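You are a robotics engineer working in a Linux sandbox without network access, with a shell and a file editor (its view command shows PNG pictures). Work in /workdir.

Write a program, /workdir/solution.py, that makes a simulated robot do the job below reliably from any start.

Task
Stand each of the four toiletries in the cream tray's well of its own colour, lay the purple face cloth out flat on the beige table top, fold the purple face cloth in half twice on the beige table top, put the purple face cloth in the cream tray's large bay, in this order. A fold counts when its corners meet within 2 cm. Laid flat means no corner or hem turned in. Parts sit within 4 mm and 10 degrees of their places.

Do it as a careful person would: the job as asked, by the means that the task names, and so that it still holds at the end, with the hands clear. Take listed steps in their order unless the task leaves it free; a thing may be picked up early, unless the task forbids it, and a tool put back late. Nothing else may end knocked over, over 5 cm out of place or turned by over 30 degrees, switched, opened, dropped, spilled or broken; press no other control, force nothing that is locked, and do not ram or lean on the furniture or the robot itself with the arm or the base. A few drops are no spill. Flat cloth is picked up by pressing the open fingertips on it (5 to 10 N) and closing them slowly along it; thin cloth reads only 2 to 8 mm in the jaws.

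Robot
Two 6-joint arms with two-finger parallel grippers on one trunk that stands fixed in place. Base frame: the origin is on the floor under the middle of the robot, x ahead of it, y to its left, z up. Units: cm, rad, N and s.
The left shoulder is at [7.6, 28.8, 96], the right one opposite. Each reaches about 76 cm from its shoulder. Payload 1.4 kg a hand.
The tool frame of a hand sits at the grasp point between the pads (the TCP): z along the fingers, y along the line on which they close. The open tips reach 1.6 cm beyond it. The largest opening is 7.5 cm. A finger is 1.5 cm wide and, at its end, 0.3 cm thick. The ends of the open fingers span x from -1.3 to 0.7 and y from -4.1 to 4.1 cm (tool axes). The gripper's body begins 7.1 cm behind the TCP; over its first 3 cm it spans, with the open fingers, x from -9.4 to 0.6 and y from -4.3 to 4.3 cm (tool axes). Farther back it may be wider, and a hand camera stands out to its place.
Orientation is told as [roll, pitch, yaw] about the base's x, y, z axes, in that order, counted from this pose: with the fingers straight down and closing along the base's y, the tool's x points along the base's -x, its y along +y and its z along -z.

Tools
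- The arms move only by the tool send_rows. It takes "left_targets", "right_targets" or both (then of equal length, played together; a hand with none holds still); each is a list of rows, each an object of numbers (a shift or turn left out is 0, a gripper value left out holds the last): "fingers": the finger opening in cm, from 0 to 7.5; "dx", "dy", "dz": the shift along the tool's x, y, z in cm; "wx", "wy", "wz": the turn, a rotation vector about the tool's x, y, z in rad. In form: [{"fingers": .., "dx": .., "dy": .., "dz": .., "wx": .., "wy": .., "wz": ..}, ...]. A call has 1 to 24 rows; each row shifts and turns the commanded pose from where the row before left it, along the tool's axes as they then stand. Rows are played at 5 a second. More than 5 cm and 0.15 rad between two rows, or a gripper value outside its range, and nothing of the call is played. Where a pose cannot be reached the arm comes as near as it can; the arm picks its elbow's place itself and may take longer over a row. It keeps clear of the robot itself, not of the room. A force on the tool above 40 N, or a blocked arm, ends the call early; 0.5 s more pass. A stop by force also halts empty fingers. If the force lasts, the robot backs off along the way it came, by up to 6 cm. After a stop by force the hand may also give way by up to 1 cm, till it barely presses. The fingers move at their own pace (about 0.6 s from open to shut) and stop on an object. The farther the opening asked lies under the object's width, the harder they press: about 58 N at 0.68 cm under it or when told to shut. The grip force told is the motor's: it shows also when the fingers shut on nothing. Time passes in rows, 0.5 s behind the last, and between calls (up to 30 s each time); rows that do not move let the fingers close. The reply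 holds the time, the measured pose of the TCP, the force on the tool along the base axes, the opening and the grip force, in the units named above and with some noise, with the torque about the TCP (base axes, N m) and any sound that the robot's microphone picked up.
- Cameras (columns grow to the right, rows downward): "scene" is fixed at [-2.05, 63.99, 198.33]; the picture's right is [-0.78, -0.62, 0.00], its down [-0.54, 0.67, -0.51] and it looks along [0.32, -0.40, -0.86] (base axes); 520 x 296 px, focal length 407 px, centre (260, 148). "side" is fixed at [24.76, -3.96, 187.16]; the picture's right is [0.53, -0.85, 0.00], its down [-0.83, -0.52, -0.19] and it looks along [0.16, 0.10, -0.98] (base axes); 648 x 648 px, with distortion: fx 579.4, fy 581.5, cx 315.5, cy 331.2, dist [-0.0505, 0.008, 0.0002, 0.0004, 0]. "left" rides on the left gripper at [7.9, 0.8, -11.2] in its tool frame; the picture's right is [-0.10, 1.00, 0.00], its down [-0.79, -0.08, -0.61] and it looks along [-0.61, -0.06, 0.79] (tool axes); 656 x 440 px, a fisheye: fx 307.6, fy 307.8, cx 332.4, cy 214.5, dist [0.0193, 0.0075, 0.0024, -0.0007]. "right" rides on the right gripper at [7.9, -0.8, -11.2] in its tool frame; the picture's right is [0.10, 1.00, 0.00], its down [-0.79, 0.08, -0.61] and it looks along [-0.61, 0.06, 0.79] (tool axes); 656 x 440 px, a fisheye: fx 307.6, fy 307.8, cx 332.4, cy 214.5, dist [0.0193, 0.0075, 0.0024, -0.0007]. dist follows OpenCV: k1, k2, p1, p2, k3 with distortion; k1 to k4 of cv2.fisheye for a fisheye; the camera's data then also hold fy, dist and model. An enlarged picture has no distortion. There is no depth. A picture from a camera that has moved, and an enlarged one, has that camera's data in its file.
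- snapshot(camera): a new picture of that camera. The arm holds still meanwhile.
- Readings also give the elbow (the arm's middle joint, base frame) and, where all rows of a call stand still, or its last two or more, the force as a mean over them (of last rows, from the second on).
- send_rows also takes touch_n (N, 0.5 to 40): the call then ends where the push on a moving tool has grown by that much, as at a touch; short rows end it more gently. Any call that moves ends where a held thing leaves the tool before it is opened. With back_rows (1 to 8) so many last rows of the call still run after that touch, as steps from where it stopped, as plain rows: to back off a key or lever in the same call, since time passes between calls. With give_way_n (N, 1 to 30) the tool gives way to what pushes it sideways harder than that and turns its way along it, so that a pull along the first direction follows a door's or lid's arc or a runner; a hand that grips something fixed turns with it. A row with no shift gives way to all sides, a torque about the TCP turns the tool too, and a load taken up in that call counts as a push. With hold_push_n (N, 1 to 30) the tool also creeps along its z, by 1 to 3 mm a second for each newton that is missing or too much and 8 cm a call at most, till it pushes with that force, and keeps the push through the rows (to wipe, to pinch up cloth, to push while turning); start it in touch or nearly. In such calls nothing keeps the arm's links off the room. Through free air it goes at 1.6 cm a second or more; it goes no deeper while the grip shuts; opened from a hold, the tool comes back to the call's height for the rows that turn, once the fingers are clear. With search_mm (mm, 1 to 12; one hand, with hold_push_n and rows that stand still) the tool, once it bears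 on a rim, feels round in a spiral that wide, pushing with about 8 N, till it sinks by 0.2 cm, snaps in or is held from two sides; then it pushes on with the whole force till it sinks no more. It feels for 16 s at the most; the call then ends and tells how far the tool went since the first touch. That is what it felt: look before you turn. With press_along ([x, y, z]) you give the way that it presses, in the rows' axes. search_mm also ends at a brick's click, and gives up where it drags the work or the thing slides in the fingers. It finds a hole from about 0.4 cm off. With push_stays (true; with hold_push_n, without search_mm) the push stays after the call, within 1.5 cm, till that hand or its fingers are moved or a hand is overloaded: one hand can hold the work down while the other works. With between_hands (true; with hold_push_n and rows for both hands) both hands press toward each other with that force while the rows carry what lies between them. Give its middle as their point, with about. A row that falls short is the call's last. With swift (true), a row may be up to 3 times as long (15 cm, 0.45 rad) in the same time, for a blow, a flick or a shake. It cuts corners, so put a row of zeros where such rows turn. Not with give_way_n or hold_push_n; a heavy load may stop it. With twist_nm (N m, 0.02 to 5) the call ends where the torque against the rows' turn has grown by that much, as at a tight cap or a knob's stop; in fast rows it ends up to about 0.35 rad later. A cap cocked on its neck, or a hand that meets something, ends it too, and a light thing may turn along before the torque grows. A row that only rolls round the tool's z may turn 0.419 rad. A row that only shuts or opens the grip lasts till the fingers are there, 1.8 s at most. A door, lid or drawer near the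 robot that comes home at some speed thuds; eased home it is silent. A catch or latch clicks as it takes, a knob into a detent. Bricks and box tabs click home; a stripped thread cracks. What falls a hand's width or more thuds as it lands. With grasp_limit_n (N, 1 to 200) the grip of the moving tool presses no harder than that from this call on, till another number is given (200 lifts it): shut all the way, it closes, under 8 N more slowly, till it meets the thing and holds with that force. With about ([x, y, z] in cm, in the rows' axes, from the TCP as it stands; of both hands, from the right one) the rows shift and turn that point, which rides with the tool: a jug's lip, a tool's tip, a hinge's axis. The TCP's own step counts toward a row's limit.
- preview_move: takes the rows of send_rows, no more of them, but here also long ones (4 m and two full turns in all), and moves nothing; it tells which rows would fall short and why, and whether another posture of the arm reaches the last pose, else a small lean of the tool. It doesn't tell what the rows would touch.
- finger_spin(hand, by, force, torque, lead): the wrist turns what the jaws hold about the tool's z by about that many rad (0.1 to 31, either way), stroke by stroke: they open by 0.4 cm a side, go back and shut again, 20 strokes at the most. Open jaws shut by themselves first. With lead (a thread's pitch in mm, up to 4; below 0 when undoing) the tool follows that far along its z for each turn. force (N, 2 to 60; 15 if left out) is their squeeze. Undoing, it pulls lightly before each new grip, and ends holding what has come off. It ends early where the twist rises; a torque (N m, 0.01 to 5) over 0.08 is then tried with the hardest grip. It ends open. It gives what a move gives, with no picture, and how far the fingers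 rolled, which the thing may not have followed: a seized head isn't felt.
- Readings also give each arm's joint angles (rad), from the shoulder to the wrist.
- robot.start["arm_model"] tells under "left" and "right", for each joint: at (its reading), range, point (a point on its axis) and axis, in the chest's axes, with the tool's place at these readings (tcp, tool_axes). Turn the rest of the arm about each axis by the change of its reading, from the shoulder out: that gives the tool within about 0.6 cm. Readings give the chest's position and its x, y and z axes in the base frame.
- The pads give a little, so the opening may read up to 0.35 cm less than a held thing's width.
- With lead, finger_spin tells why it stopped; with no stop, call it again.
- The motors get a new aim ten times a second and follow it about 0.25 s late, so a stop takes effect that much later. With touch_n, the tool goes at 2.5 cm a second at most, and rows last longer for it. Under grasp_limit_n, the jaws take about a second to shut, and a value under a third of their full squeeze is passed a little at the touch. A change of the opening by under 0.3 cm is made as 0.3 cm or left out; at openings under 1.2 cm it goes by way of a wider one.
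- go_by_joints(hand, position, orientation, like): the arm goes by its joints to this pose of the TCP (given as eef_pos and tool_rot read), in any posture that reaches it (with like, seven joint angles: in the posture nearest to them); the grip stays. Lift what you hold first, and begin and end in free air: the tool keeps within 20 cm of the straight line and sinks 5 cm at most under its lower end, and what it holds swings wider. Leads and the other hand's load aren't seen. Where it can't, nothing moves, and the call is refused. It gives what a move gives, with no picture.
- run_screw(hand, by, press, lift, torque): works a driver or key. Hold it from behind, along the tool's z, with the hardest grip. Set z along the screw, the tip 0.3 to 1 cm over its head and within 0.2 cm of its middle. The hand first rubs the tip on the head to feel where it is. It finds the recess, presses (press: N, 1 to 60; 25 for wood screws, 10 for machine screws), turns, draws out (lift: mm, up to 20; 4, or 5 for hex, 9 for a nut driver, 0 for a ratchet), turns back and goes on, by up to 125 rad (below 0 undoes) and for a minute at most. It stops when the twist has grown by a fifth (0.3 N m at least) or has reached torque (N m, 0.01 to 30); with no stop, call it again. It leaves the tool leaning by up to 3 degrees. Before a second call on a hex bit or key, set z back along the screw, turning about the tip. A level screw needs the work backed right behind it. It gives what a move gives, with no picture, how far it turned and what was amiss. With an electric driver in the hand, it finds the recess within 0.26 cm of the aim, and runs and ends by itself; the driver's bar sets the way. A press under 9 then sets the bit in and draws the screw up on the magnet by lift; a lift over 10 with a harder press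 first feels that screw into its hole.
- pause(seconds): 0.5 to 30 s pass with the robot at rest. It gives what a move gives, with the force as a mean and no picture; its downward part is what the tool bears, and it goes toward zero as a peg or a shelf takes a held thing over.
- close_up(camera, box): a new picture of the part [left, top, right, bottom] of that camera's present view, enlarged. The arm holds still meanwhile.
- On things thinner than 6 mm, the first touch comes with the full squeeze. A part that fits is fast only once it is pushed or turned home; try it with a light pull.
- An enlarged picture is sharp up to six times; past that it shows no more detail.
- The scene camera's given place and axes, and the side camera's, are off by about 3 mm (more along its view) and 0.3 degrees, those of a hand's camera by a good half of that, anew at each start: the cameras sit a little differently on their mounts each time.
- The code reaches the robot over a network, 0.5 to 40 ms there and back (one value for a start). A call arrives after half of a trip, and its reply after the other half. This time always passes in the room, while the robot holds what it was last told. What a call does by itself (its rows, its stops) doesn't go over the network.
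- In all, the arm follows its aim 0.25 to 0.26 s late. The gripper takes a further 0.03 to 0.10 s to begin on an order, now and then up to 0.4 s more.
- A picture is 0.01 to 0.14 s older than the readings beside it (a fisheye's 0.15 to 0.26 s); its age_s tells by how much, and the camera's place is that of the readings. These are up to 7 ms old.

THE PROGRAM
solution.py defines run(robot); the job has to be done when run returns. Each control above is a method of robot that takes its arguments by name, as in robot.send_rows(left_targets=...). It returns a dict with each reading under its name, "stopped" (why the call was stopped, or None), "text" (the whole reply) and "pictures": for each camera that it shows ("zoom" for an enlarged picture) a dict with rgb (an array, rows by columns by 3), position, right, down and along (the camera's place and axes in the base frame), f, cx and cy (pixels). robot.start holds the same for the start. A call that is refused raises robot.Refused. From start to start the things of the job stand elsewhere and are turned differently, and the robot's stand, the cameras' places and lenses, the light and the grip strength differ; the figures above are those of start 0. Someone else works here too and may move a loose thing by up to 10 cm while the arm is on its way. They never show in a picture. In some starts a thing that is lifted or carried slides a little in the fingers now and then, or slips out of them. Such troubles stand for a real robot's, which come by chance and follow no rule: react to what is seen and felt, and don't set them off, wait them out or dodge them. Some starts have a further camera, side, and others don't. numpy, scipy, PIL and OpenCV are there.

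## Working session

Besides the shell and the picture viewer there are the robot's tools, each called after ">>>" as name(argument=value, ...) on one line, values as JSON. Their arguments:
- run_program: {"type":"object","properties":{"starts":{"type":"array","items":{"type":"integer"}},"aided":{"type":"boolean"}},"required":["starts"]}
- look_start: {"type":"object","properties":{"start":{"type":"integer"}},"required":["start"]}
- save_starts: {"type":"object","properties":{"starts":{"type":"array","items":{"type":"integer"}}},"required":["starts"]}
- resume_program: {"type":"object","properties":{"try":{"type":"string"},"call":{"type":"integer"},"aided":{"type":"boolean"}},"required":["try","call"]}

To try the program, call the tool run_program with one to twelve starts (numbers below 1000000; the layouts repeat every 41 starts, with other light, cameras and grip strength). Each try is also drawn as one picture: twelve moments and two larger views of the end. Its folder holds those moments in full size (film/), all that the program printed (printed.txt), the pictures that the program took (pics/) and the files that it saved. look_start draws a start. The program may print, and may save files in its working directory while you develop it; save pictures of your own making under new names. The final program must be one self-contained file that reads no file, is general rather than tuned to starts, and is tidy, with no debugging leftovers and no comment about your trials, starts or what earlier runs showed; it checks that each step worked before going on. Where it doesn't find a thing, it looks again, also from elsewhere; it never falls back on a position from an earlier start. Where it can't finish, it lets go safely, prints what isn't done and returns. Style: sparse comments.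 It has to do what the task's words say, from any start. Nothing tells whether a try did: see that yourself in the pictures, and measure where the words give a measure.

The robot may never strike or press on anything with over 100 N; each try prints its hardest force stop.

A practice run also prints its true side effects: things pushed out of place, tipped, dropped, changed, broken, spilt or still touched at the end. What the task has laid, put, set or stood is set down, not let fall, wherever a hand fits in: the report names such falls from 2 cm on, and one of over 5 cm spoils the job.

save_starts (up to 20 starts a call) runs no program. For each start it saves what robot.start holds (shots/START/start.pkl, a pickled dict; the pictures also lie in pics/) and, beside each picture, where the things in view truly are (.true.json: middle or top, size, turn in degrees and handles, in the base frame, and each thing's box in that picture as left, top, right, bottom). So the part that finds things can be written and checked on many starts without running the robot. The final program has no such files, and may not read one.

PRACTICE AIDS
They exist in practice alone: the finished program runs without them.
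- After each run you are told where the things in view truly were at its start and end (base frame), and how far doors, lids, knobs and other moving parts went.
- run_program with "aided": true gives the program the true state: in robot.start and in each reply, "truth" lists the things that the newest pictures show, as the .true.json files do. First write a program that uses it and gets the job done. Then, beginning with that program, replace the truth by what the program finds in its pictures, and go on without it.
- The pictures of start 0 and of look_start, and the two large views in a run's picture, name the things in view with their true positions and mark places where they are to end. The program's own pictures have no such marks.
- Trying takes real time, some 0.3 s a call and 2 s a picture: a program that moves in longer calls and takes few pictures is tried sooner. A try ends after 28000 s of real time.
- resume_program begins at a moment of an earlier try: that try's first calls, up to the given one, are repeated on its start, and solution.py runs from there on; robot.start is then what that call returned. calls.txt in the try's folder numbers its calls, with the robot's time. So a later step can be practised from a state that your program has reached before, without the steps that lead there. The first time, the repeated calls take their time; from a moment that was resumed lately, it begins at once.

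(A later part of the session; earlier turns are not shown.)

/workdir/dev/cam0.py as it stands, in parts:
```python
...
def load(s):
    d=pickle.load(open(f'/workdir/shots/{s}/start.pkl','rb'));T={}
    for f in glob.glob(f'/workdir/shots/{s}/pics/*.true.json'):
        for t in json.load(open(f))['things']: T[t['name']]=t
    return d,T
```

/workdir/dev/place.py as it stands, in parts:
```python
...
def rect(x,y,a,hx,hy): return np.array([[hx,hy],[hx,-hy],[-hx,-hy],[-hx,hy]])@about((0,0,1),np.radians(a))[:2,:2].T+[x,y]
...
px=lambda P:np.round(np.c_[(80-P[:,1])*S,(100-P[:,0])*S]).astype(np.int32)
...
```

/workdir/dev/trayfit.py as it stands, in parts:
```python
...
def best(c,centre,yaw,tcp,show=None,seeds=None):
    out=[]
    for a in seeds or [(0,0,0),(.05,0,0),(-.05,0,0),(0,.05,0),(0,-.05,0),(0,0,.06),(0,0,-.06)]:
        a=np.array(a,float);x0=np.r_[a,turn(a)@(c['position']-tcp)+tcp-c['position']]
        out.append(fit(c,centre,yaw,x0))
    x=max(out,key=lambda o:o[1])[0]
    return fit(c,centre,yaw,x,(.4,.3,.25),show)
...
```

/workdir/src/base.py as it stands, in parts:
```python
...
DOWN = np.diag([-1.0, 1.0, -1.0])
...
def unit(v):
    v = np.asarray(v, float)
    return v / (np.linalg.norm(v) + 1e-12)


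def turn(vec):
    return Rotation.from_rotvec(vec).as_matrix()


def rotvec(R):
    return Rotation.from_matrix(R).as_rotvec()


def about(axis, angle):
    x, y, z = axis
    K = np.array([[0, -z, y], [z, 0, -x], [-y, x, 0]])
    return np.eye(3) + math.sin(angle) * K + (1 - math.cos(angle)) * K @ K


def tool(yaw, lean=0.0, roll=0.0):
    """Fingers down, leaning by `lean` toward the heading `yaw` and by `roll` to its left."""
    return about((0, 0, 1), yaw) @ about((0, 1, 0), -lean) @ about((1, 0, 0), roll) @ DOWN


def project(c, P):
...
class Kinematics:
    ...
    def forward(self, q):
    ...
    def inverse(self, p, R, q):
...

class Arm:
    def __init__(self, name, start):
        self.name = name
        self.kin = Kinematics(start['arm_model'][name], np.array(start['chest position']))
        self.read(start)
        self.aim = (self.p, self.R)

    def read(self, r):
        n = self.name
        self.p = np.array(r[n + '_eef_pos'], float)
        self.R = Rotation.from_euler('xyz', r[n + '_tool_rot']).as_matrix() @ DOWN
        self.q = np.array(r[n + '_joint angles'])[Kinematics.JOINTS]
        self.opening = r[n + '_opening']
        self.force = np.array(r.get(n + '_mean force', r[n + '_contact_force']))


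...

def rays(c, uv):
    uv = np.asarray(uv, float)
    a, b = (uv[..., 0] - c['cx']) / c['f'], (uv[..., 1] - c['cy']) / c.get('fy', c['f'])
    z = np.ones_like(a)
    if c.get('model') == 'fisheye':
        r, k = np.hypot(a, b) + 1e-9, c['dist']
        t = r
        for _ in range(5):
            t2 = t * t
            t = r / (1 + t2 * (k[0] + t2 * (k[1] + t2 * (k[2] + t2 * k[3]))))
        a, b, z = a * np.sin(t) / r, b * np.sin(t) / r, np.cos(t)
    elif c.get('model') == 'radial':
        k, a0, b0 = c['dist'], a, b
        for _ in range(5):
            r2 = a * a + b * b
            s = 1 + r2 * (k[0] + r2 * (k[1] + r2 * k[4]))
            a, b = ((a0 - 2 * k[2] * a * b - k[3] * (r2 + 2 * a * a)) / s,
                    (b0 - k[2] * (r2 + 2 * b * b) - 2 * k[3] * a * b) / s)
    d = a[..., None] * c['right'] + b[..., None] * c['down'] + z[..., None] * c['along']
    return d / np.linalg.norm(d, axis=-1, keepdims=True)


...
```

```bash
cd /workdir && cat src/expc.py && echo ------- && cat src/exp2.py && echo ------ && cat src/exp3.py && echo ----- && cat dev/trayfit.py && cat dev/sheet.py dev/cam0.py
```

```text
import pickle,time
D=np.radians
TIP=np.array([0.,0,1.6])
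class X(Bot):
    def __init__(s,robot):
        super().__init__(robot);s.s=robot.start;s.t0=time.time();s.k=0;s.T={t['name']:t for t in robot.start['truth']}
        s.cams={n:c for n,c in robot.start['pictures'].items() if n in('scene','side')}
    def cloth(s,r=None):
        r=r or s.last
        for t in r.get('truth',[]): s.T[t['name']]=t
        return s.T['purple face cloth']
    def zoom(s,cam,p,w,tag=''):
        c=s.cams[cam];u,v=project(c,p);r=c['f']*w/np.linalg.norm(np.array(p)-c['position'])
        H,W=c['rgb'].shape[:2];ru=r*W/H
        z=s.robot.close_up(camera=cam,box=[int(max(0,u-ru)),int(max(0,v-r)),int(min(W,u+ru)),int(min(H,v+r))])
        s.cloth(z);s.save(z['pictures']['zoom']['rgb'],tag+cam)
    def snap(s,cam,tag=''):
        z=s.robot.snapshot(camera=cam);s.cloth(z);s.save(z['pictures'][cam]['rgb'],tag+cam);return z['pictures'][cam]
    def save(s,rgb,tag):
        s.k+=1;cv2.imwrite(f'e{s.k:02d}_{tag}.png',rgb[:,:,::-1])
    def say(s,tag,*names):
        c=s.cloth()
        print(tag,'t',s.last['time_s'],round(time.time()-s.t0),[(n,s.arms[n].p.round(1).tolist(),s.arms[n].opening,s.arms[n].force.round(0).tolist()) for n in names],{k:v for k,v in c.items() if k not in('name','corners','box','centre')},flush=True)
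    def head(s,n,p):
        d=np.array(p[:2])-s.arms[n].kin.base;return math.atan2(d[1],d[0])
    def at(s,tip,R): return (np.array(tip,float)-R@TIP,R)
    def pinch(s,n,p,R,width,push=7,rows=8):
        a=s.arms[n]
        s.move(**{n:s.at([p[0],p[1],80],R)},fingers=width)
        s.move(**{n:s.at([p[0],p[1],75.3],R)},step=2.5)
        s.say('pre',n)
        dn=list(map(float,R.T@[0,0,-1]))
        r=s.take(s.robot.send_rows(**{n+'_targets':[{}]*5},hold_push_n=push,press_along=dn))
        print(r['text'].split('chest axes')[-1][60:]);s.say('pressed',n)
        r=s.take(s.robot.send_rows(**{n+'_targets':[{'fingers':float(f)} for f in np.linspace(width,0,rows+1)[1:]]+[{}]*2},hold_push_n=push,press_along=dn))
        print(r['text'].split('chest axes')[-1][60:]);s.say('shut',n)
        a.aim=(a.p,a.aim[1])
-------
def run(robot):
    b=X(robot);L,R=b.arms['left'],b.arms['right']
    c=np.array(b.cloth()['own_corners']);k=c[3]
    variant=0 if b.T['cream shower kit tray']['centre'][1]>43 else 1
    inward=unit((np.array(b.cloth()['centre'])-k)*[1,1,0])
    p=k+inward*2.5
    b.move(left=(np.array([32,18,92.]),tool(D(-50),D(25))),right=(np.array([p[0]-3,p[1],95.]),tool(b.head('right',p),D(10))))
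    b.zoom('side',b.cloth()['centre'],20,'init')
    Rt=tool(b.head('right',p),D(10)) if variant==0 else tool(b.head('right',p)+D(-70),0,D(10))
    b.move(right=b.at([p[0],p[1],90],Rt))
    b.pinch('right',p if variant==0 else k+inward*1.5,Rt,4.0)
    b.snap('right','shut');b.zoom('side',p,10,'shut')
    b.move(right=b.at([p[0],p[1],82],Rt),step=2);b.snap('right','lift');b.snap('left','lift');b.say('lift','right')
    b.move(right=b.at([p[0]+3,p[1]+3,95],tool(b.head('right',p),D(25))),step=3)
    g=np.array([50,p[1]+18,120.])
    b.move(right=b.at(g,tool(b.head('right',g),D(65))),step=3,rest=4);b.snap('left','hang');b.zoom('scene',g-[0,0,20],28,'hang');b.say('hang','right')
    g=np.array([56,p[1]+18,112.])
    b.move(right=b.at(g,tool(b.head('right',g),D(55))),step=3,rest=2)
    g=np.array([45,p[1]+18,92.])
    b.move(right=b.at(g,tool(b.head('right',g),D(20))),step=2);b.snap('left','lay');b.say('lay','right')
    g=np.array([28,p[1]+18,76.])
    b.move(right=b.at(g,tool(b.head('right',g),D(0))),step=2);b.snap('right','lay');b.say('lay','right')
    b.move(right=R.aim,fingers=4,rest=3)
    b.move(right=b.at([20,-10,95],tool(0,0)),left=(np.array([22,25,96.]),tool(0,0)));b.zoom('side',g+[20,0,0],24,'end');b.say('end','right')
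------
import pickle,time
D=np.radians
def run(robot):
    b=Bot(robot); s=robot.start
    T={t['name']:t for t in s['truth']}
    log=[];t0=time.time();print('T0',t0)
    tray=np.array(T['cream shower kit tray']['centre'])
    caps=np.mean([T[n]['centre'] for n in ('shower gel bottle','shampoo bottle','hand cream jar','deodorant stick') if n in T],0)
    L,R=b.arms['left'],b.arms['right']
    def look(**g):
        G={}
        for n,(x,y,z,yaw,lean,roll) in g.items():
            a=b.arms[n];p=np.array([x,y,z],float);Rt=tool(D(yaw),D(lean),D(roll))
            if a.kin.inverse(p,Rt,a.q)[1]>0.03:G[n]=(p,Rt)
            else: print('skip',n,g[n])
        if not G:return
        b.move(rest=1,**G)
        for n in G:
            a=b.arms[n];r=robot.snapshot(camera=n)
            for t in r['truth']:T[t['name']]=t
            log.append(dict(kind=n,pic=r['pictures'][n],p=a.p,R=a.R,q=a.q,aim=G[n],F=a.force))
    def zoom(cam,p,w):
        c=s['pictures'][cam];u,v=project(c,p);r=c['f']*w/np.linalg.norm(np.array(p)-c['position'])
        H,W=c['rgb'].shape[:2];ru=r*W/H
        z=robot.close_up(camera=cam,box=[int(max(0,u-ru)),int(max(0,v-r)),int(min(W,u+ru)),int(min(H,v+r))])
        for t in z['truth']:T[t['name']]=t
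        log.append(dict(kind='zoom',pic=z['pictures']['zoom']))
    b.move(right=(np.array([22,-30,97.]),tool(0,0)),left=(np.array([25,25,97.]),tool(0,0)))
    look(left=(20,45,98,0,0,0),right=(20,-24,98,20,0,0))
    log.append(dict(kind='scene',pic=robot.snapshot(camera='scene')['pictures']['scene']))
    zoom('scene',tray,19);zoom('scene',caps,14);zoom('scene',T['purple face cloth']['centre'],18)
    tx,ty=tray[:2];cx,cy=caps[:2]
    look(left=(tx-10,ty,98,0,0,0),right=(cx-6,cy,98,0,0,0))
    look(left=(tx-4,ty+5,90,35,0,0),right=(cx,cy+4,95,50,0,0))
    look(left=(tx-4,ty-6,95,-55,0,0),right=(cx+8,cy+8,96,-35,0,0))
    look(left=(tx-16,ty,92,0,20,0),right=(cx+12,cy+10,94,10,15,-15))
    look(left=(tx-12,ty+6,96,0,10,-20),right=(38,0,96,80,0,0))
    look(left=(22,45,98,0,0,0),right=(36,8,92,50,15,0))
    look(right=(20,-24,98,20,0,0))
    look(left=(30,5,97,-10,0,0))
    look(left=(45,8,90,-10,15,0))
    look(left=(40,5,94,-70,0,0))
    pickle.dump(dict(log=log,start=s,T=T),open('log.pkl','wb'));print('T1',time.time())
-----
import sys,pickle;sys.path[:0]=['src','dev']
from base import *
from cam0 import load
from sheet import sheet
WELL=dict(green=(-11.55,1.4,(-1,1,0)),pink=(-3.85,2.5,(1,-1,0)),orange=(3.85,1.75,(1,0,-1)),blue=(11.55,2.1,(-1,0,1)))
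ZR=76.2
def moved(c,x):
    R=turn(x[:3]);d=dict(c,position=c['position']+x[3:6])
    for k in('right','down','along'):d[k]=R@c[k]
    return d
def sample(img,uv):
    uv=(uv-.5).astype(np.float32);return cv2.remap(img,uv[...,0],uv[...,1],cv2.INTER_LINEAR,borderMode=cv2.BORDER_CONSTANT,borderValue=float('nan'))
def model(centre,yaw,cam):
    Rz=about((0,0,1),yaw);S=[]
    t=np.linspace(-1,1,24)
    for x in(-14.3,14.3,5.75): S.append((np.c_[t*0+x,t*14.5,t*0+77.5],np.tile([1.,0,0],(24,1)),None))
    for y in(-15.8,15.8): S.append((np.c_[t*13,t*0+y,t*0+77.5],np.tile([0.,1,0],(24,1)),None))
    S=[(P@Rz.T+[*centre[:2],0],N@Rz.T,w) for P,N,w in S]
    a=np.linspace(0,2*np.pi,32,endpoint=False);N=np.c_[np.cos(a),np.sin(a),a*0]
    for n,(y,r,w) in WELL.items():
        c=Rz@[10,y,ZR]+[*centre[:2],0]
        far=((c+N*r-cam)*N).sum(1)>0
        S.append(((c+N*(r+.52))[far],N[far],w));S.append(((c+N*(r+.14))[~far],-N[~far],w))
    return S
def fit(c,centre,yaw,x0,ranges=(1.5,1,.6,.4,.3),show=None):
    img=cv2.GaussianBlur(c['rgb'].astype(np.float32),(0,0),.7);x=np.array(x0,float)
    for rg in ranges:
        cc=moved(c,x);Ps=[];Ns=[];U=[]
        o=np.arange(-rg-.5,rg+.5,.04)
        for P,N,w in model(centre,yaw,cc['position']):
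            if not len(P):continue
            Q=P[:,None]+N[:,None]*o[:,None];v=sample(img,project(cc,Q))
            ok=np.isfinite(v).all((1,2))&(np.nan_to_num(v).max(2).min(1)>45)
            v=np.nan_to_num(v)
            if w is None:
                g=np.log(v.mean(2)+5);k=8;resp=np.minimum(g-np.roll(g,k,1),g-np.roll(g,-k,1))*.5+(2*g-np.roll(g,k,1)-np.roll(g,-k,1))*.25;thr=.03
                resp=ndimage.gaussian_filter1d(resp,2,axis=1)
            else:
                g=v@np.array(w,np.float32);resp=-ndimage.gaussian_filter1d(g,1.5,axis=1,order=1);thr=3
            resp[:,abs(o)>rg]=-9;i=resp.argmax(1);ok&=resp.max(1)>thr
            Ps.append(P[ok]);Ns.append(N[ok]);U.append(project(cc,Q[np.arange(len(P)),i])[ok])
        P,N,U=map(np.concatenate,(Ps,Ns,U))
        d0=rays(c,U)
        def res(x):
            d=d0@turn(x[:3]).T;o=c['position']+x[3:]
            return np.r_[((on_plane(o,d,P[:,2])-P[:,:2])*N[:,:2]).sum(1),x[:3]*.3,x[3:]*.02]
        r=least_squares(res,x,loss='cauchy',f_scale=rg*.15);x=r.x
    if show is not None:
        im=c['rgb'][:,:,::-1].copy()
        for P,N,w in model(centre,yaw,c['position']):
            for u in project(moved(c,x),P):cv2.circle(im,tuple(u.astype(int)),1,(0,0,255),-1)
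        show.append(im)
    return x,(abs(r.fun[:-6])<.08).sum(),len(P)
def best(c,centre,yaw,tcp,show=None,seeds=None):
    out=[]
    for a in seeds or [(0,0,0),(.05,0,0),(-.05,0,0),(0,.05,0),(0,-.05,0),(0,0,.06),(0,0,-.06)]:
        a=np.array(a,float);x0=np.r_[a,turn(a)@(c['position']-tcp)+tcp-c['position']]
        out.append(fit(c,centre,yaw,x0))
    x=max(out,key=lambda o:o[1])[0]
    return fit(c,centre,yaw,x,(.4,.3,.25),show)
if __name__=='__main__':
  show=[]
  for run in ('005_start4','005_start6'):
    L=pickle.load(open(f'runs/{run}/log.pkl','rb'));s=L['start'];T={t['name']:t for t in s['truth']}
    tr=T['cream shower kit tray'];a=Arm('left',s)
    for e in [dict(kind='left',pic=s['pictures']['left'],p=a.p,R=a.R,q=a.q)]+L['log']:
        if e['kind']!='left':continue
        c=e['pic'];x,n,m=best(c,tr['centre'],np.radians(tr['yaw']),e['p'],show)
        dt=turn(x[:3])@(e['p']-c['position'])+c['position']+x[3:]-e['p']
        print(run,e['q'].round(2),'rot',np.degrees(x[:3]).round(1),'tool',np.degrees(e['R'].T@x[:3]).round(1),'dcam',x[3:].round(2),'dtcp',dt.round(2),n,m)
  sheet(show,5,'view/m.png',.58)
import sys,cv2,numpy as np,glob
def sheet(ims,cols,out,sc=1,labels=None):
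    ims=[cv2.resize(i,None,fx=sc,fy=sc,interpolation=cv2.INTER_AREA) if sc!=1 else i.copy() for i in ims]
    H=max(i.shape[0] for i in ims);W=max(i.shape[1] for i in ims)
    o=np.zeros((H*((len(ims)+cols-1)//cols),W*cols,3),np.uint8)
    for k,i in enumerate(ims):
        if labels: cv2.putText(i,str(labels[k]),(3,14),0,0.5,(0,255,255),1)
        o[k//cols*H:k//cols*H+i.shape[0],k%cols*W:k%cols*W+i.shape[1]]=i
    cv2.imwrite(out,o)
if __name__=='__main__':
    cols,sc=int(sys.argv[1]),float(sys.argv[2]);fs=sys.argv[3:]
    sheet([cv2.imread(f) for f in fs],cols,'/workdir/view/m.png',sc,[f.split('/')[-1][:-4] for f in fs])
import numpy as np,cv2,pickle,json,glob
def project(c,P):
    d=np.asarray(P,float)-c['position'];x,y,z=d@c['right'],d@c['down'],d@c['along']
    m=c.get('model');f=c['f'];fy=c.get('fy',f)
    if m=='fisheye':
        r=np.hypot(x,y)+1e-9;t=np.arctan2(r,z);k=c['dist'];t2=t*t
        s=t*(1+t2*(k[0]+t2*(k[1]+t2*(k[2]+t2*k[3]))))/r;a,b=x*s,y*s
    else:
        z=np.maximum(z,1e-3);a,b=x/z,y/z
        if m=='radial':
            k=c['dist'];r2=a*a+b*b;s=1+r2*(k[0]+r2*(k[1]+r2*k[4]))
            a,b=a*s+2*k[2]*a*b+k[3]*(r2+2*a*a),b*s+k[2]*(r2+2*b*b)+2*k[3]*a*b
    return np.stack([c['cx']+f*a,c['cy']+fy*b],-1)
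def top(c,x0,x1,y0,y1,z,s):
    X,Y=np.meshgrid(np.arange(x1,x0,-1/s),np.arange(y1,y0,-1/s),indexing='ij')
    uv=project(c,np.stack([X,Y,np.full_like(X,z)],-1)).astype(np.float32)
    return cv2.remap(c['rgb'],uv[...,0],uv[...,1],cv2.INTER_LINEAR)
def load(s):
    d=pickle.load(open(f'/workdir/shots/{s}/start.pkl','rb'));T={}
    for f in glob.glob(f'/workdir/shots/{s}/pics/*.true.json'):
        for t in json.load(open(f))['things']: T[t['name']]=t
    return d,T
```

View /workdir/start0/pics/000_side.png

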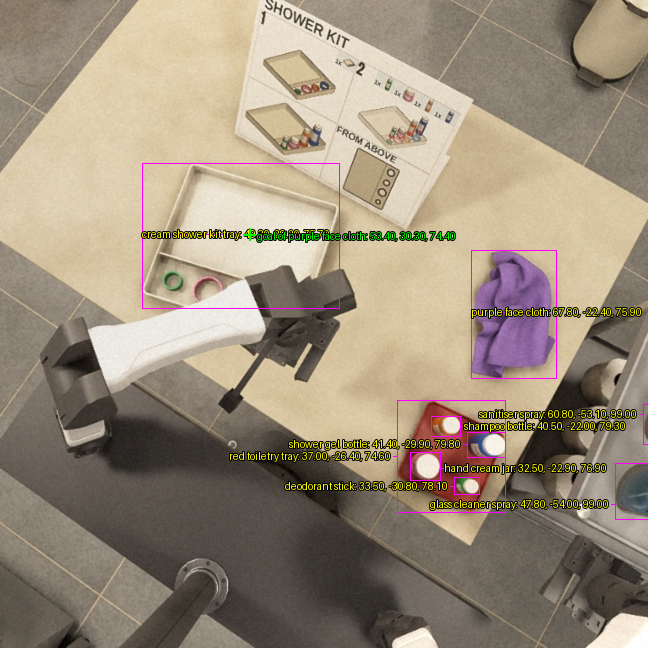

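```bash
cd /workdir && cat dev/place.py && cat start0/pics/000_side.json | head -c 1500; ls start0/pics shots/0/pics; cat shots/0/pics/*side.true.json | head -c 5000
```

```text
import sys,pickle;sys.path[:0]=['src','dev']
from base import *
from sheet import sheet
Ls=pickle.load(open('dev/layouts.pkl','rb'))
def rect(x,y,a,hx,hy): return np.array([[hx,hy],[hx,-hy],[-hx,-hy],[-hx,hy]])@about((0,0,1),np.radians(a))[:2,:2].T+[x,y]
S=2.4
px=lambda P:np.round(np.c_[(80-P[:,1])*S,(100-P[:,0])*S]).astype(np.int32)
ims=[]
for s,L in Ls.items():
    im=np.zeros((int(95*S),int(130*S),3),np.uint8)
    cv2.fillPoly(im,[px(rect(*L['table'][:2],0,39.5,60.5))],(150,180,200))
    cv2.fillPoly(im,[px(rect(*L['tray'],14.5,16))],(230,230,230));cv2.fillPoly(im,[px(rect(*L['leaf'],9.65,21))],(120,120,120));cv2.fillPoly(im,[px(rect(*L['red'],8,8))],(40,40,200))
    t=np.radians(L['tray'][2]);cv2.fillPoly(im,[px(rect(L['tray'][0]+10*np.cos(t),L['tray'][1]+10*np.sin(t),L['tray'][2],2,14))],(200,100,0))
    free=(im==(150,180,200)).all(2);dist=ndimage.distance_transform_edt(free)/S-ndimage.distance_transform_edt(~free)/S
    g=np.linspace(-15,15,13);B=np.array([(u,v) for u in g for v in g if max(abs(u),abs(v))==15])
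    X,Y=np.meshgrid(np.arange(28,66,1.),np.arange(-30,40,1.));C=np.c_[X.ravel(),Y.ravel()];best=(-99,)
    for a in range(-45,46,5):
        R=about((0,0,1),np.radians(a))[:2,:2];P=C[:,None]+B@R.T;u=px(P.reshape(-1,2));cl=dist[np.clip(u[:,1],0,im.shape[0]-1),np.clip(u[:,0],0,im.shape[1]-1)].reshape(len(C),-1).min(1)
        K=C[:,None]+rect(0,0,a,15,15)
        reach=np.maximum(np.linalg.norm(K[:,[0,3]]-[6,30],axis=2).max(1),np.linalg.norm(K[:,[1,2]]-[6,-30],axis=2).max(1))
        sc=np.minimum(cl,3)-np.maximum(reach-58,0)*.4-abs(a)*.01;i=sc.argmax()
        if sc[i]>best[0]:best=(sc[i],C[i],a,cl[i],reach[i])
    cv2.polylines(im,[px(rect(*best[1],best[2],15,15))],True,(200,0,150),2)
    for y in (30,-30): cv2.circle(im,tuple(px(np.array([[6,y]]))[0]),int(62*S),(0,160,0),1)
    cv2.putText(im,f'{s} cl {best[3]:.1f} r {best[4]:.0f} a {best[2]}',(5,222),0,0.55,(0,255,255),1);ims.append(im)
sheet(ims,6,'view/m.png')
{"position": [24.76, -3.96, 187.16], "right": [0.5341, -0.8454, 0.0], "down": [-0.8293, -0.5239, -0.1946], "along": [0.1645, 0.1039, -0.9809], "f": 579.4, "cx": 315.5, "cy": 331.2, "fy": 581.5, "dist": [-0.0505, 0.008, 0.0002, 0.0004, 0], "model": "radial", "age_s": 0.115}shots/0/pics:
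000_left.json
000_left.png
000_left.true.json
000_right.json
000_right.png
000_right.true.json
000_scene.json
000_scene.png
000_scene.true.json
000_side.json
000_side.png
000_side.true.json

start0/pics:
000_left.json
000_left.png
000_right.json
000_right.png
000_scene.json
000_scene.png
000_side.json
000_side.png
{"time_s": 0.0, "things": [{"name": "cream shower kit tray", "centre": [49.3, 29.2, 75.7], "size": [29.0, 32.0, 3.5], "yaw": -165.0, "tilt": 0, "foot_top_z": [74.0, 77.5], "box": [142, 163, 339, 308]}, {"name": "shower gel bottle", "centre": [41.4, -29.9, 79.8], "size": [4.2, 4.2, 10.9], "yaw": -83.0, "tilt": 0, "foot_top_z": [74.4, 85.3], "box": [467, 432, 505, 457]}, {"name": "shampoo bottle", "centre": [40.5, -22.0, 79.3], "size": [3.5, 3.5, 9.9], "yaw": -83.0, "tilt": 0, "foot_top_z": [74.4, 84.3], "box": [431, 416, 460, 436]}, {"name": "hand cream jar", "centre": [32.5, -22.9, 76.9], "size": [5.0, 5.0, 5.0], "yaw": -83.0, "tilt": 0, "foot_top_z": [74.4, 79.4], "box": [410, 452, 440, 480]}, {"name": "deodorant stick", "centre": [33.5, -30.8, 78.1], "size": [2.8, 2.8, 7.4], "yaw": -83.0, "tilt": 0, "foot_top_z": [74.4, 81.8], "box": [454, 477, 479, 494]}, {"name": "purple face cloth", "centre": [67.8, -22.4, 75.9], "corners": [[78.0, -23.4, 74.5], [76.3, -13.6, 74.3], [52.9, -21.9, 74.4], [61.9, -33.0, 75.4]], "top_z": 79.2, "own_corners": [[67.7, -21.0, 74.3], [76.3, -13.6, 74.3], [67.5, -33.0, 74.3], [52.9, -21.9, 74.4]], "lies_open": 0.36, "box": [471, 250, 556, 378]}, {"name": "beige table top", "top": [64.5, 23.0, 74.0], "size": [121.0, 79.0], "yaw": -90.0}, {"name": "cream tray's large bay", "top": [53.4, 30.3, 74.4], "size": [19.2, 30.8], "yaw": -165.0}, {"name": "glass cleaner spray", "centre": [47.8, -54.0, 99.0], "size": [9.4, 6.0, 28.0], "yaw": -6.0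, "tilt": 0, "foot_top_z": [85.0, 113.0], "box": [615, 463, 654, 519]}, {"name": "glass cleaner trigger", "centre": [44.4, -53.6, 108.2], "handles": [[43.8, -53.6, 107.0]], "moves": "turns", "axis": [-0.11, -0.99, 0.0], "pivot": [45.1, -53.7, 110.6], "now": -0.0, "shut_open": [0.0, 20.0]}, {"name": "descaler spray", "centre": [48.4, -63.5, 99.0], "size": [9.4, 6.0, 28.0], "yaw": 13.0, "tilt": 0, "foot_top_z": [85.0, 113.0]}, {"name": "descaler trigger", "centre": [45.1, -64.2, 108.2], "handles": [[44.6, -64.4, 107.0]], "moves": "turns", "axis": [0.23, -0.97, 0.0], "pivot": [45.8, -64.1, 110.6], "now": -0.0, "shut_open": [0.0, 20.0]}, {"name": "red toiletry tray", "centre": [37.0, -26.4, 74.6], "size": [16.0, 16.0, 1.2], "yaw": -83.0, "tilt": 0, "foot_top_z": [74.0, 75.2], "box": [397, 400, 505, 512]}, {"name": "toilet gel bottle", "centre": [49.7, -73.9, 97.4], "size": [8.8, 5.1, 24.7], "yaw": 15.0, "tilt": 0, "foot_top_z": [85.0, 109.7]}, {"name": "sanitiser spray", "centre": [60.8, -53.1, 99.0], "size": [9.4, 6.0, 28.0], "yaw": -5.0, "tilt": 0, "foot_top_z": [85.0, 113.0], "box": [643, 404, 654, 444]}, {"name": "degreaser trigger", "centre": [58.0, -62.6, 108.2], "handles": [[57.4, -62.6, 107.0]], "moves": "turns", "axis": [0.0, -1.0, 0.0], "pivot": [58.7, -62.6, 110.6], "now": -0.0, "shut_open": [0.0, 20.0]}]}
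```

```bash
cd /workdir && python3 - <<'E'
import re
s=open('dev/place.py').read()
s=s.replace("B=np.array([(u,v) for u in g for v in g if max(abs(u),abs(v))==15])","B=np.array([(u,v) for u in g for v in g if max(abs(u),abs(v))==15 or (u%7.5==0 and v%7.5==0)])")
s=s.replace("    cv2.polylines(im,[px(rect(*best[1]","    cv2.circle(im,tuple(px(np.array([L['cloth'][:2]]))[0]),int(10*S),(200,100,150),1)\n    cv2.polylines(im,[px(rect(*best[1]")
open('dev/place.py','w').write(s)
import pickle
L=pickle.load(open('dev/layouts.pkl','rb'));print(L[0])
E
python3 dev/place.py
```

```text
{'leaf': array([81., 25.,  0.]), 'tray': [49.3, 29.2, -165.0], 'red': [np.float64(36.975), np.float64(-26.4), -83.0], 'table': [64.5, 23.0, 74.0], 'cloth': [[67.7, -21.0, 74.3], [76.3, -13.6, 74.3], [67.5, -33.0, 74.3], [52.9, -21.9, 74.4]]}Traceback (most recent call last):
  File "/workdir/dev/place.py", line 23, in <module>
    cv2.circle(im,tuple(px(np.array([L['cloth'][:2]]))[0]),int(10*S),(200,100,150),1)
    ~~~~~~~~~~^^^^^^^^^^^^^^^^^^^^^^^^^^^^^^^^^^^^^^^^^^^^^^^^^^^^^^^^^^^^^^^^^^^^^^^
cv2.error: OpenCV(4.12.0) :-1: error: (-5:Bad argument) in function 'circle'
> Overload resolution failed:
>  - Can't parse 'center'. Expected sequence length 2, got 6
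>  - Can't parse 'center'. Expected sequence length 2, got 6
```

View /workdir/view/m.png

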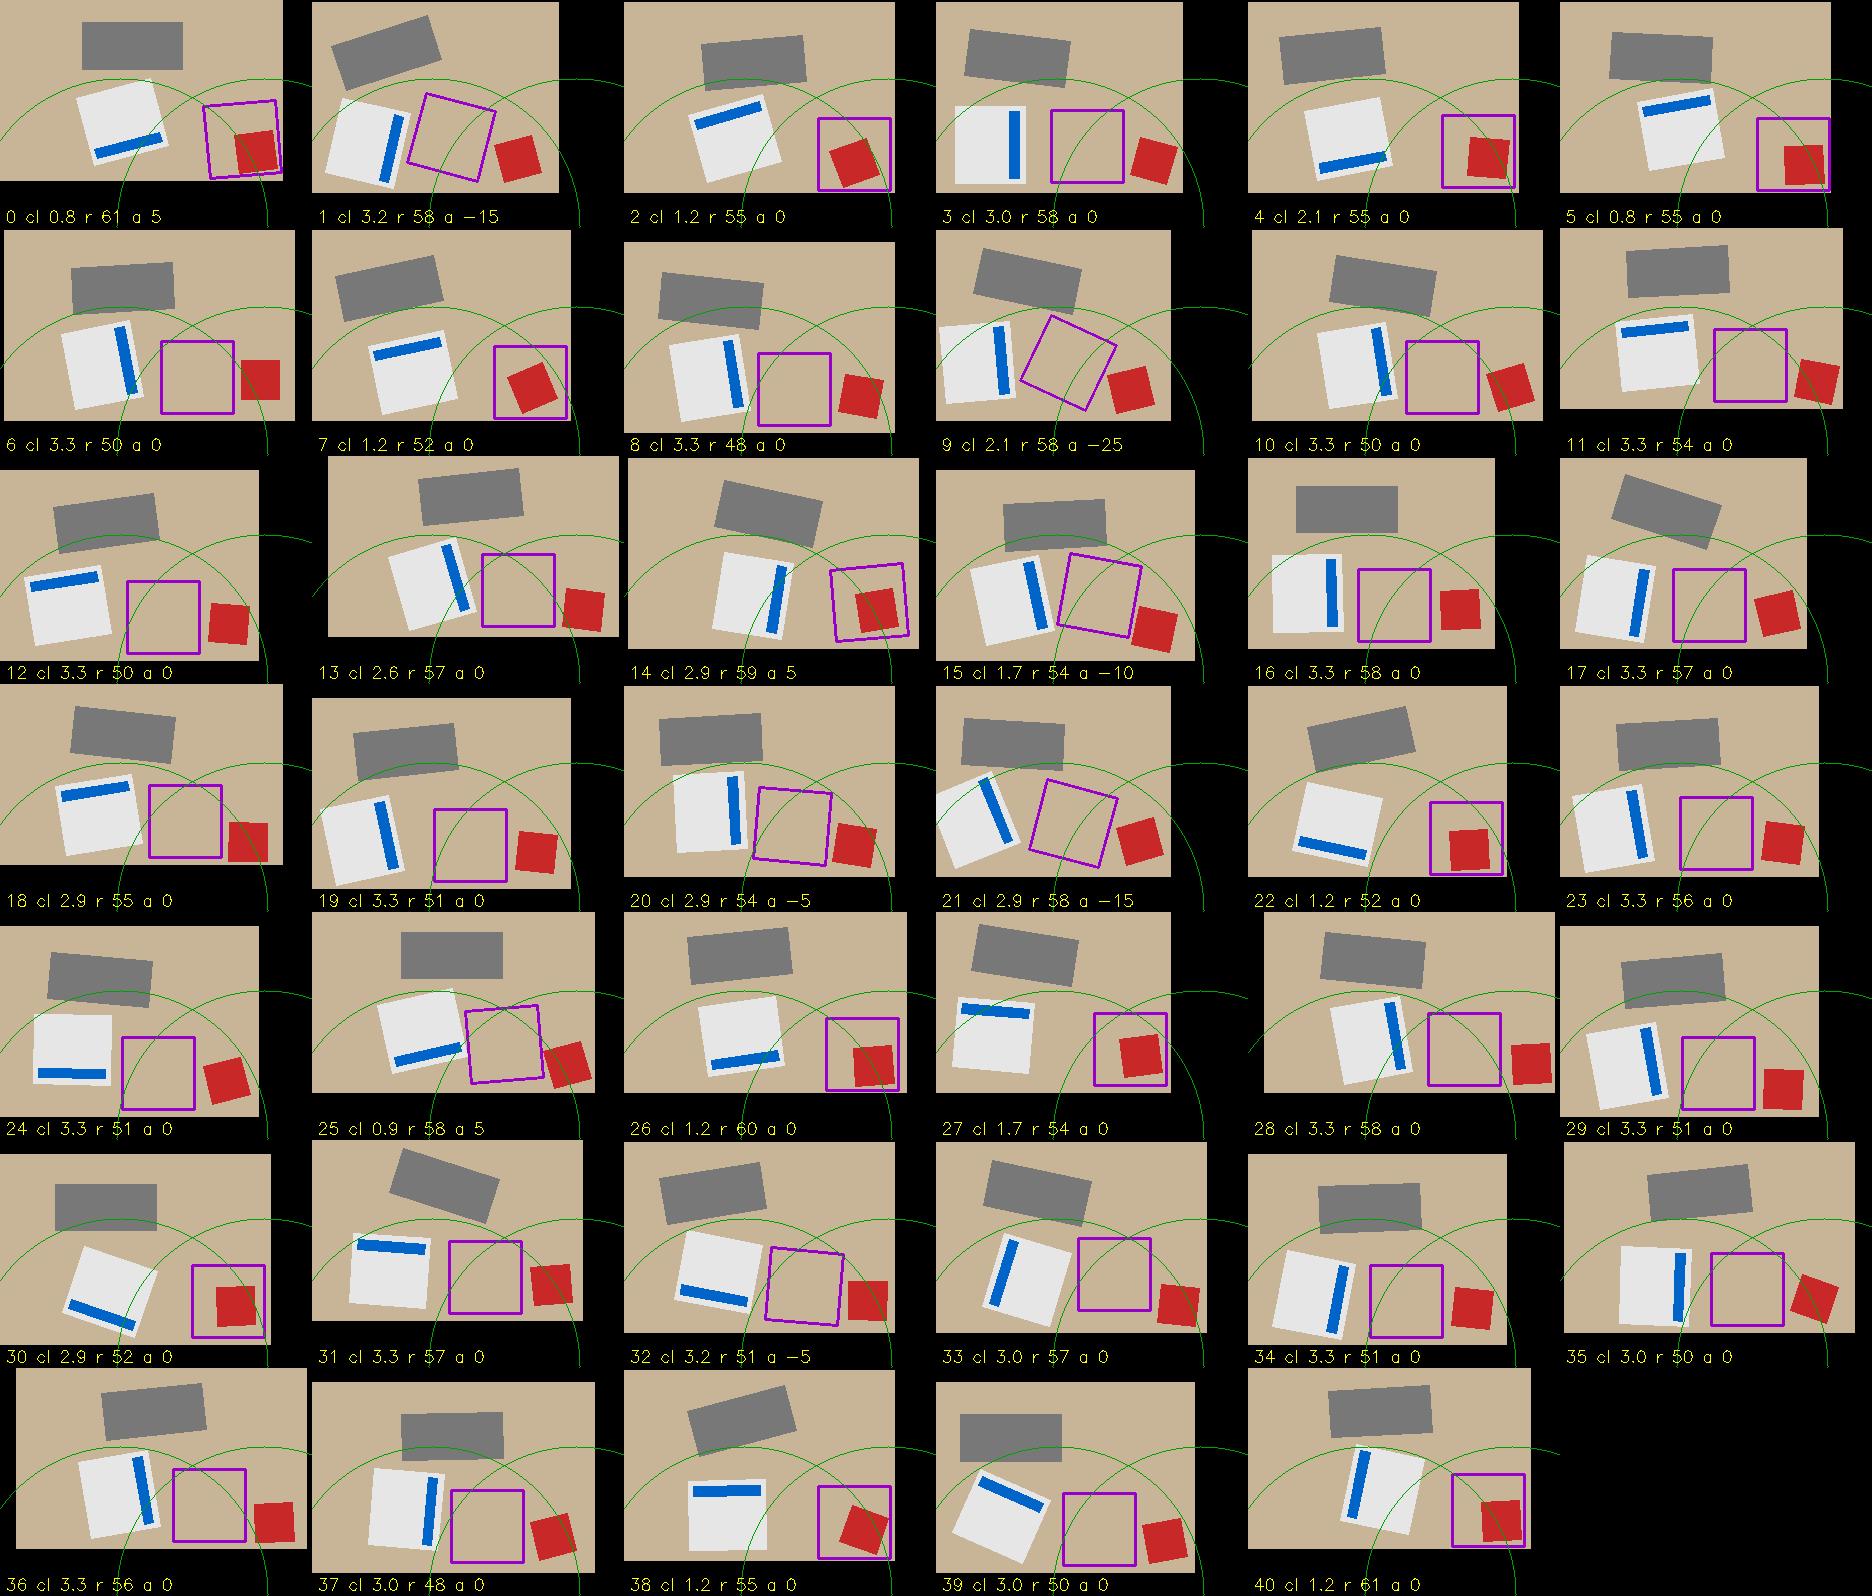

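```bash
cd /workdir && python3 - <<'E'
s=open('src/base.py').read()
i=s.index('class Arm:');j=s.index('def rays')
open('src/geo.py','w').write(s[:i]+s[j:]+'\n\n')
E
cat > src/motion0.py <<'E'
TIP = np.array([-0.3, 0.0, 1.6])


class Arm:
    def __init__(self, name, start):
        self.name = name
        self.kin = Kinematics(start['arm_model'][name], np.array(start['chest position']))
        self.read(start)

    def read(self, r):
        n = self.name
        self.p = np.array(r[n + '_eef_pos'], float)
        self.R = Rotation.from_euler('xyz', r[n + '_tool_rot']).as_matrix() @ DOWN
        self.q = np.array(r[n + '_joint angles'])[Kinematics.JOINTS]
        self.opening = r[n + '_opening']
        self.force = np.array(r.get(n + '_mean force', r[n + '_contact_force']))

    def heading(self, p):
        return math.atan2(p[1] - self.kin.base[1], p[0] - self.kin.base[0])


def blend(a, b, t):
    return a[0] + (b[0] - a[0]) * t, a[1] @ turn(rotvec(a[1].T @ b[1]) * t)


class Bot:
    def __init__(self, robot):
        self.robot = robot
        self.arms = {n: Arm(n, robot.start) for n in ('left', 'right')}
        self.last = robot.start

    def take(self, r):
        self.last = r
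        for a in self.arms.values():
            a.read(r)
        return r

    def play(self, paths, step=4.0, spin=0.13, fingers=None, rest=0, **kw):
        paths = {n: [(self.arms[n].p, self.arms[n].R)] + list(p) for n, p in paths.items()}
        rows = {n: [] for n in paths}
        for i in range(len(next(iter(paths.values()))) - 1):
            count = max(max(math.ceil(np.linalg.norm(p[i + 1][0] - p[i][0]) / step),
                            math.ceil(np.linalg.norm(rotvec(p[i][1].T @ p[i + 1][1])) / spin), 1) for p in paths.values())
            for n, p in paths.items():
                for k in range(count):
                    a, b = blend(p[i], p[i + 1], k / count), blend(p[i], p[i + 1], (k + 1) / count)
                    values = np.r_[a[1].T @ (b[0] - a[0]), rotvec(a[1].T @ b[1])]
                    rows[n].append(dict(zip(('dx', 'dy', 'dz', 'wx', 'wy', 'wz'), map(float, values))))
        for r in rows.values():
            r += [{} for _ in range(rest)]
            if fingers is not None:
                r[0]['fingers'] = fingers
        for i in range(0, len(r), 24):
            reply = self.take(self.robot.send_rows(**{n + '_targets': v[i:i + 24] for n, v in rows.items()}, **kw))
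            short = [k for k in reply if 'out of reach' in k]
            if reply['stopped'] or short:
                print('STOP', reply['stopped'], [(k, reply[k]) for k in short])
                return False
        return True

    def move(self, goals, **kw):
        return self.play({n: [g] for n, g in goals.items()}, **kw)

    def swing(self, goals, **kw):
        paths = {}
        for n, (p, R) in goals.items():
            a = self.arms[n]
            q, margin = a.kin.inverse(p, R, a.q)
            if margin < 0: print('UNREACHABLE', n, p.round(1), margin)
            paths[n] = [a.kin.forward(a.q + (q - a.q) * t)[:2] for t in (0.25, 0.5, 0.75)] + [(p, R)]
        return self.play(paths, **kw)
E
cat > src/expc.py <<'E'
import pickle,time
D=np.radians
def at(tip,R): return (np.array(tip,float)-R@TIP,R)
class X(Bot):
    def __init__(s,robot):
        super().__init__(robot);s.s=robot.start;s.t0=time.time();s.k=0;s.T={t['name']:t for t in robot.start.get('truth',[])}
        s.cams={n:c for n,c in robot.start.get('pictures',{}).items() if n in('scene','side')}
        if 'side' not in s.cams: s.cams['side']=s.snap('side')
    def cloth(s,r=None):
        r=r or s.last
        for t in r.get('truth',[]): s.T[t['name']]=t
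        return s.T['purple face cloth']
    def corners(s): return np.array(s.cloth()['own_corners'])
    def zoom(s,p,w,tag='',cam='side'):
        c=s.cams[cam];u,v=project(c,p);r=c['f']*w/np.linalg.norm(np.array(p)-c['position'])
        H,W=c['rgb'].shape[:2];ru=r*W/H
        z=s.robot.close_up(camera=cam,box=[int(max(0,u-ru)),int(max(0,v-r)),int(min(W,u+ru)),int(min(H,v+r))])
        s.cloth(z);s.save(z['pictures']['zoom']['rgb'],tag+'_'+cam)
    def snap(s,cam,tag=''):
        z=s.robot.snapshot(camera=cam)
        for t in z.get('truth',[]): s.T[t['name']]=t
        s.save(z['pictures'][cam]['rgb'],tag+'_'+cam);return z['pictures'][cam]
    def save(s,rgb,tag):
        s.k+=1;cv2.imwrite(f'e{s.k:02d}_{tag}.png',rgb[:,:,::-1])
    def say(s,tag,*names):
        c=s.cloth()
        print(tag,'t',s.last['time_s'],round(time.time()-s.t0),[(n,s.tip(n).round(1).tolist(),s.arms[n].opening,s.arms[n].force.round(0).tolist()) for n in names],c['own_corners'],c['lies_open'],c['top_z'],flush=True)
    def tip(s,n): a=s.arms[n];return a.p+a.R@TIP
    def pose(s,n,tip,close=None,leans=(0,10,20,30,38)):
        a=s.arms[n];h=a.heading(tip)
        for lean in leans:
            R0=tool(h,D(lean))
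            if close is None: opts=[R0]
            else:
                d=(close-np.pi/2-h+np.pi/2)%np.pi-np.pi/2
                opts=[R0@about((0,0,-1),d)] if lean==0 else [tool(h+d,D(lean)*np.cos(d),D(lean)*np.sin(-d)*k) for k in (.5,1)]
            for R in opts:
                g=at(tip,R)
                if a.kin.inverse(*g,a.q)[1]>.08: return R
        print('no pose',n,tip);return R0
    def pinch(s,n,p,R,width,push=7,rows=4):
        a=s.arms[n]
        s.swing({n:at([p[0],p[1],84],R)},fingers=width)
        s.move({n:at([p[0],p[1],76.5],R)},step=3,rest=1)
        s.move({n:at([p[0],p[1],72.5],R)},step=.5,touch_n=5)
        s.say('touch',n)
        dn=list(map(float,R.T@[0,0,-1]))
        r=s.take(s.robot.send_rows(**{n+'_targets':[{}]*2+[{'fingers':float(f)} for f in np.linspace(width,0,rows+1)[1:]]+[{}]},hold_push_n=push,press_along=dn))
        s.say('shut',n)
E
cat > src/exp4.py <<'E'
def run(robot):
    b=X(robot);L,R=b.arms['left'],b.arms['right']
    c=b.corners();k=c[3]
    inward=unit((np.array(b.cloth()['centre'])-k)*[1,1,0])
    p=k+inward*1.5
    b.swing(dict(left=(np.array([28,28,96.]),tool(D(-30),D(10))),right=(np.array([p[0]-8,p[1],97.]),tool(R.heading(p),D(10)))))
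    b.zoom(b.cloth()['centre'],20,'init')
    Rt=b.pose('right',p)
    b.pinch('right',p,Rt,3.5)
    b.snap('right','shut')
    b.move(dict(right=at([p[0],p[1],80],Rt)),step=2);b.snap('right','lift');b.say('lift','right')
    g=np.array([52,p[1]+15,114.])
    b.swing(dict(right=at(g,tool(R.heading(g),D(55)))),step=3,rest=3);b.snap('left','hang');b.say('hang','right')
    g=np.array([40,p[1]+13,92.])
    b.swing(dict(right=at(g,tool(R.heading(g),D(20)))),step=2.5)
    g=np.array([26,p[1]+10,77.])
    b.move(dict(right=at(g,tool(R.heading(g),D(0)))),step=2.5,rest=2);b.snap('left','lay');b.zoom(g+[20,0,0],26,'lay');b.say('lay','right')
E
cat src/geo.py src/motion0.py src/expc.py src/exp4.py > solution.py; python3 -c "import solution"
```

```text
(no output)
```

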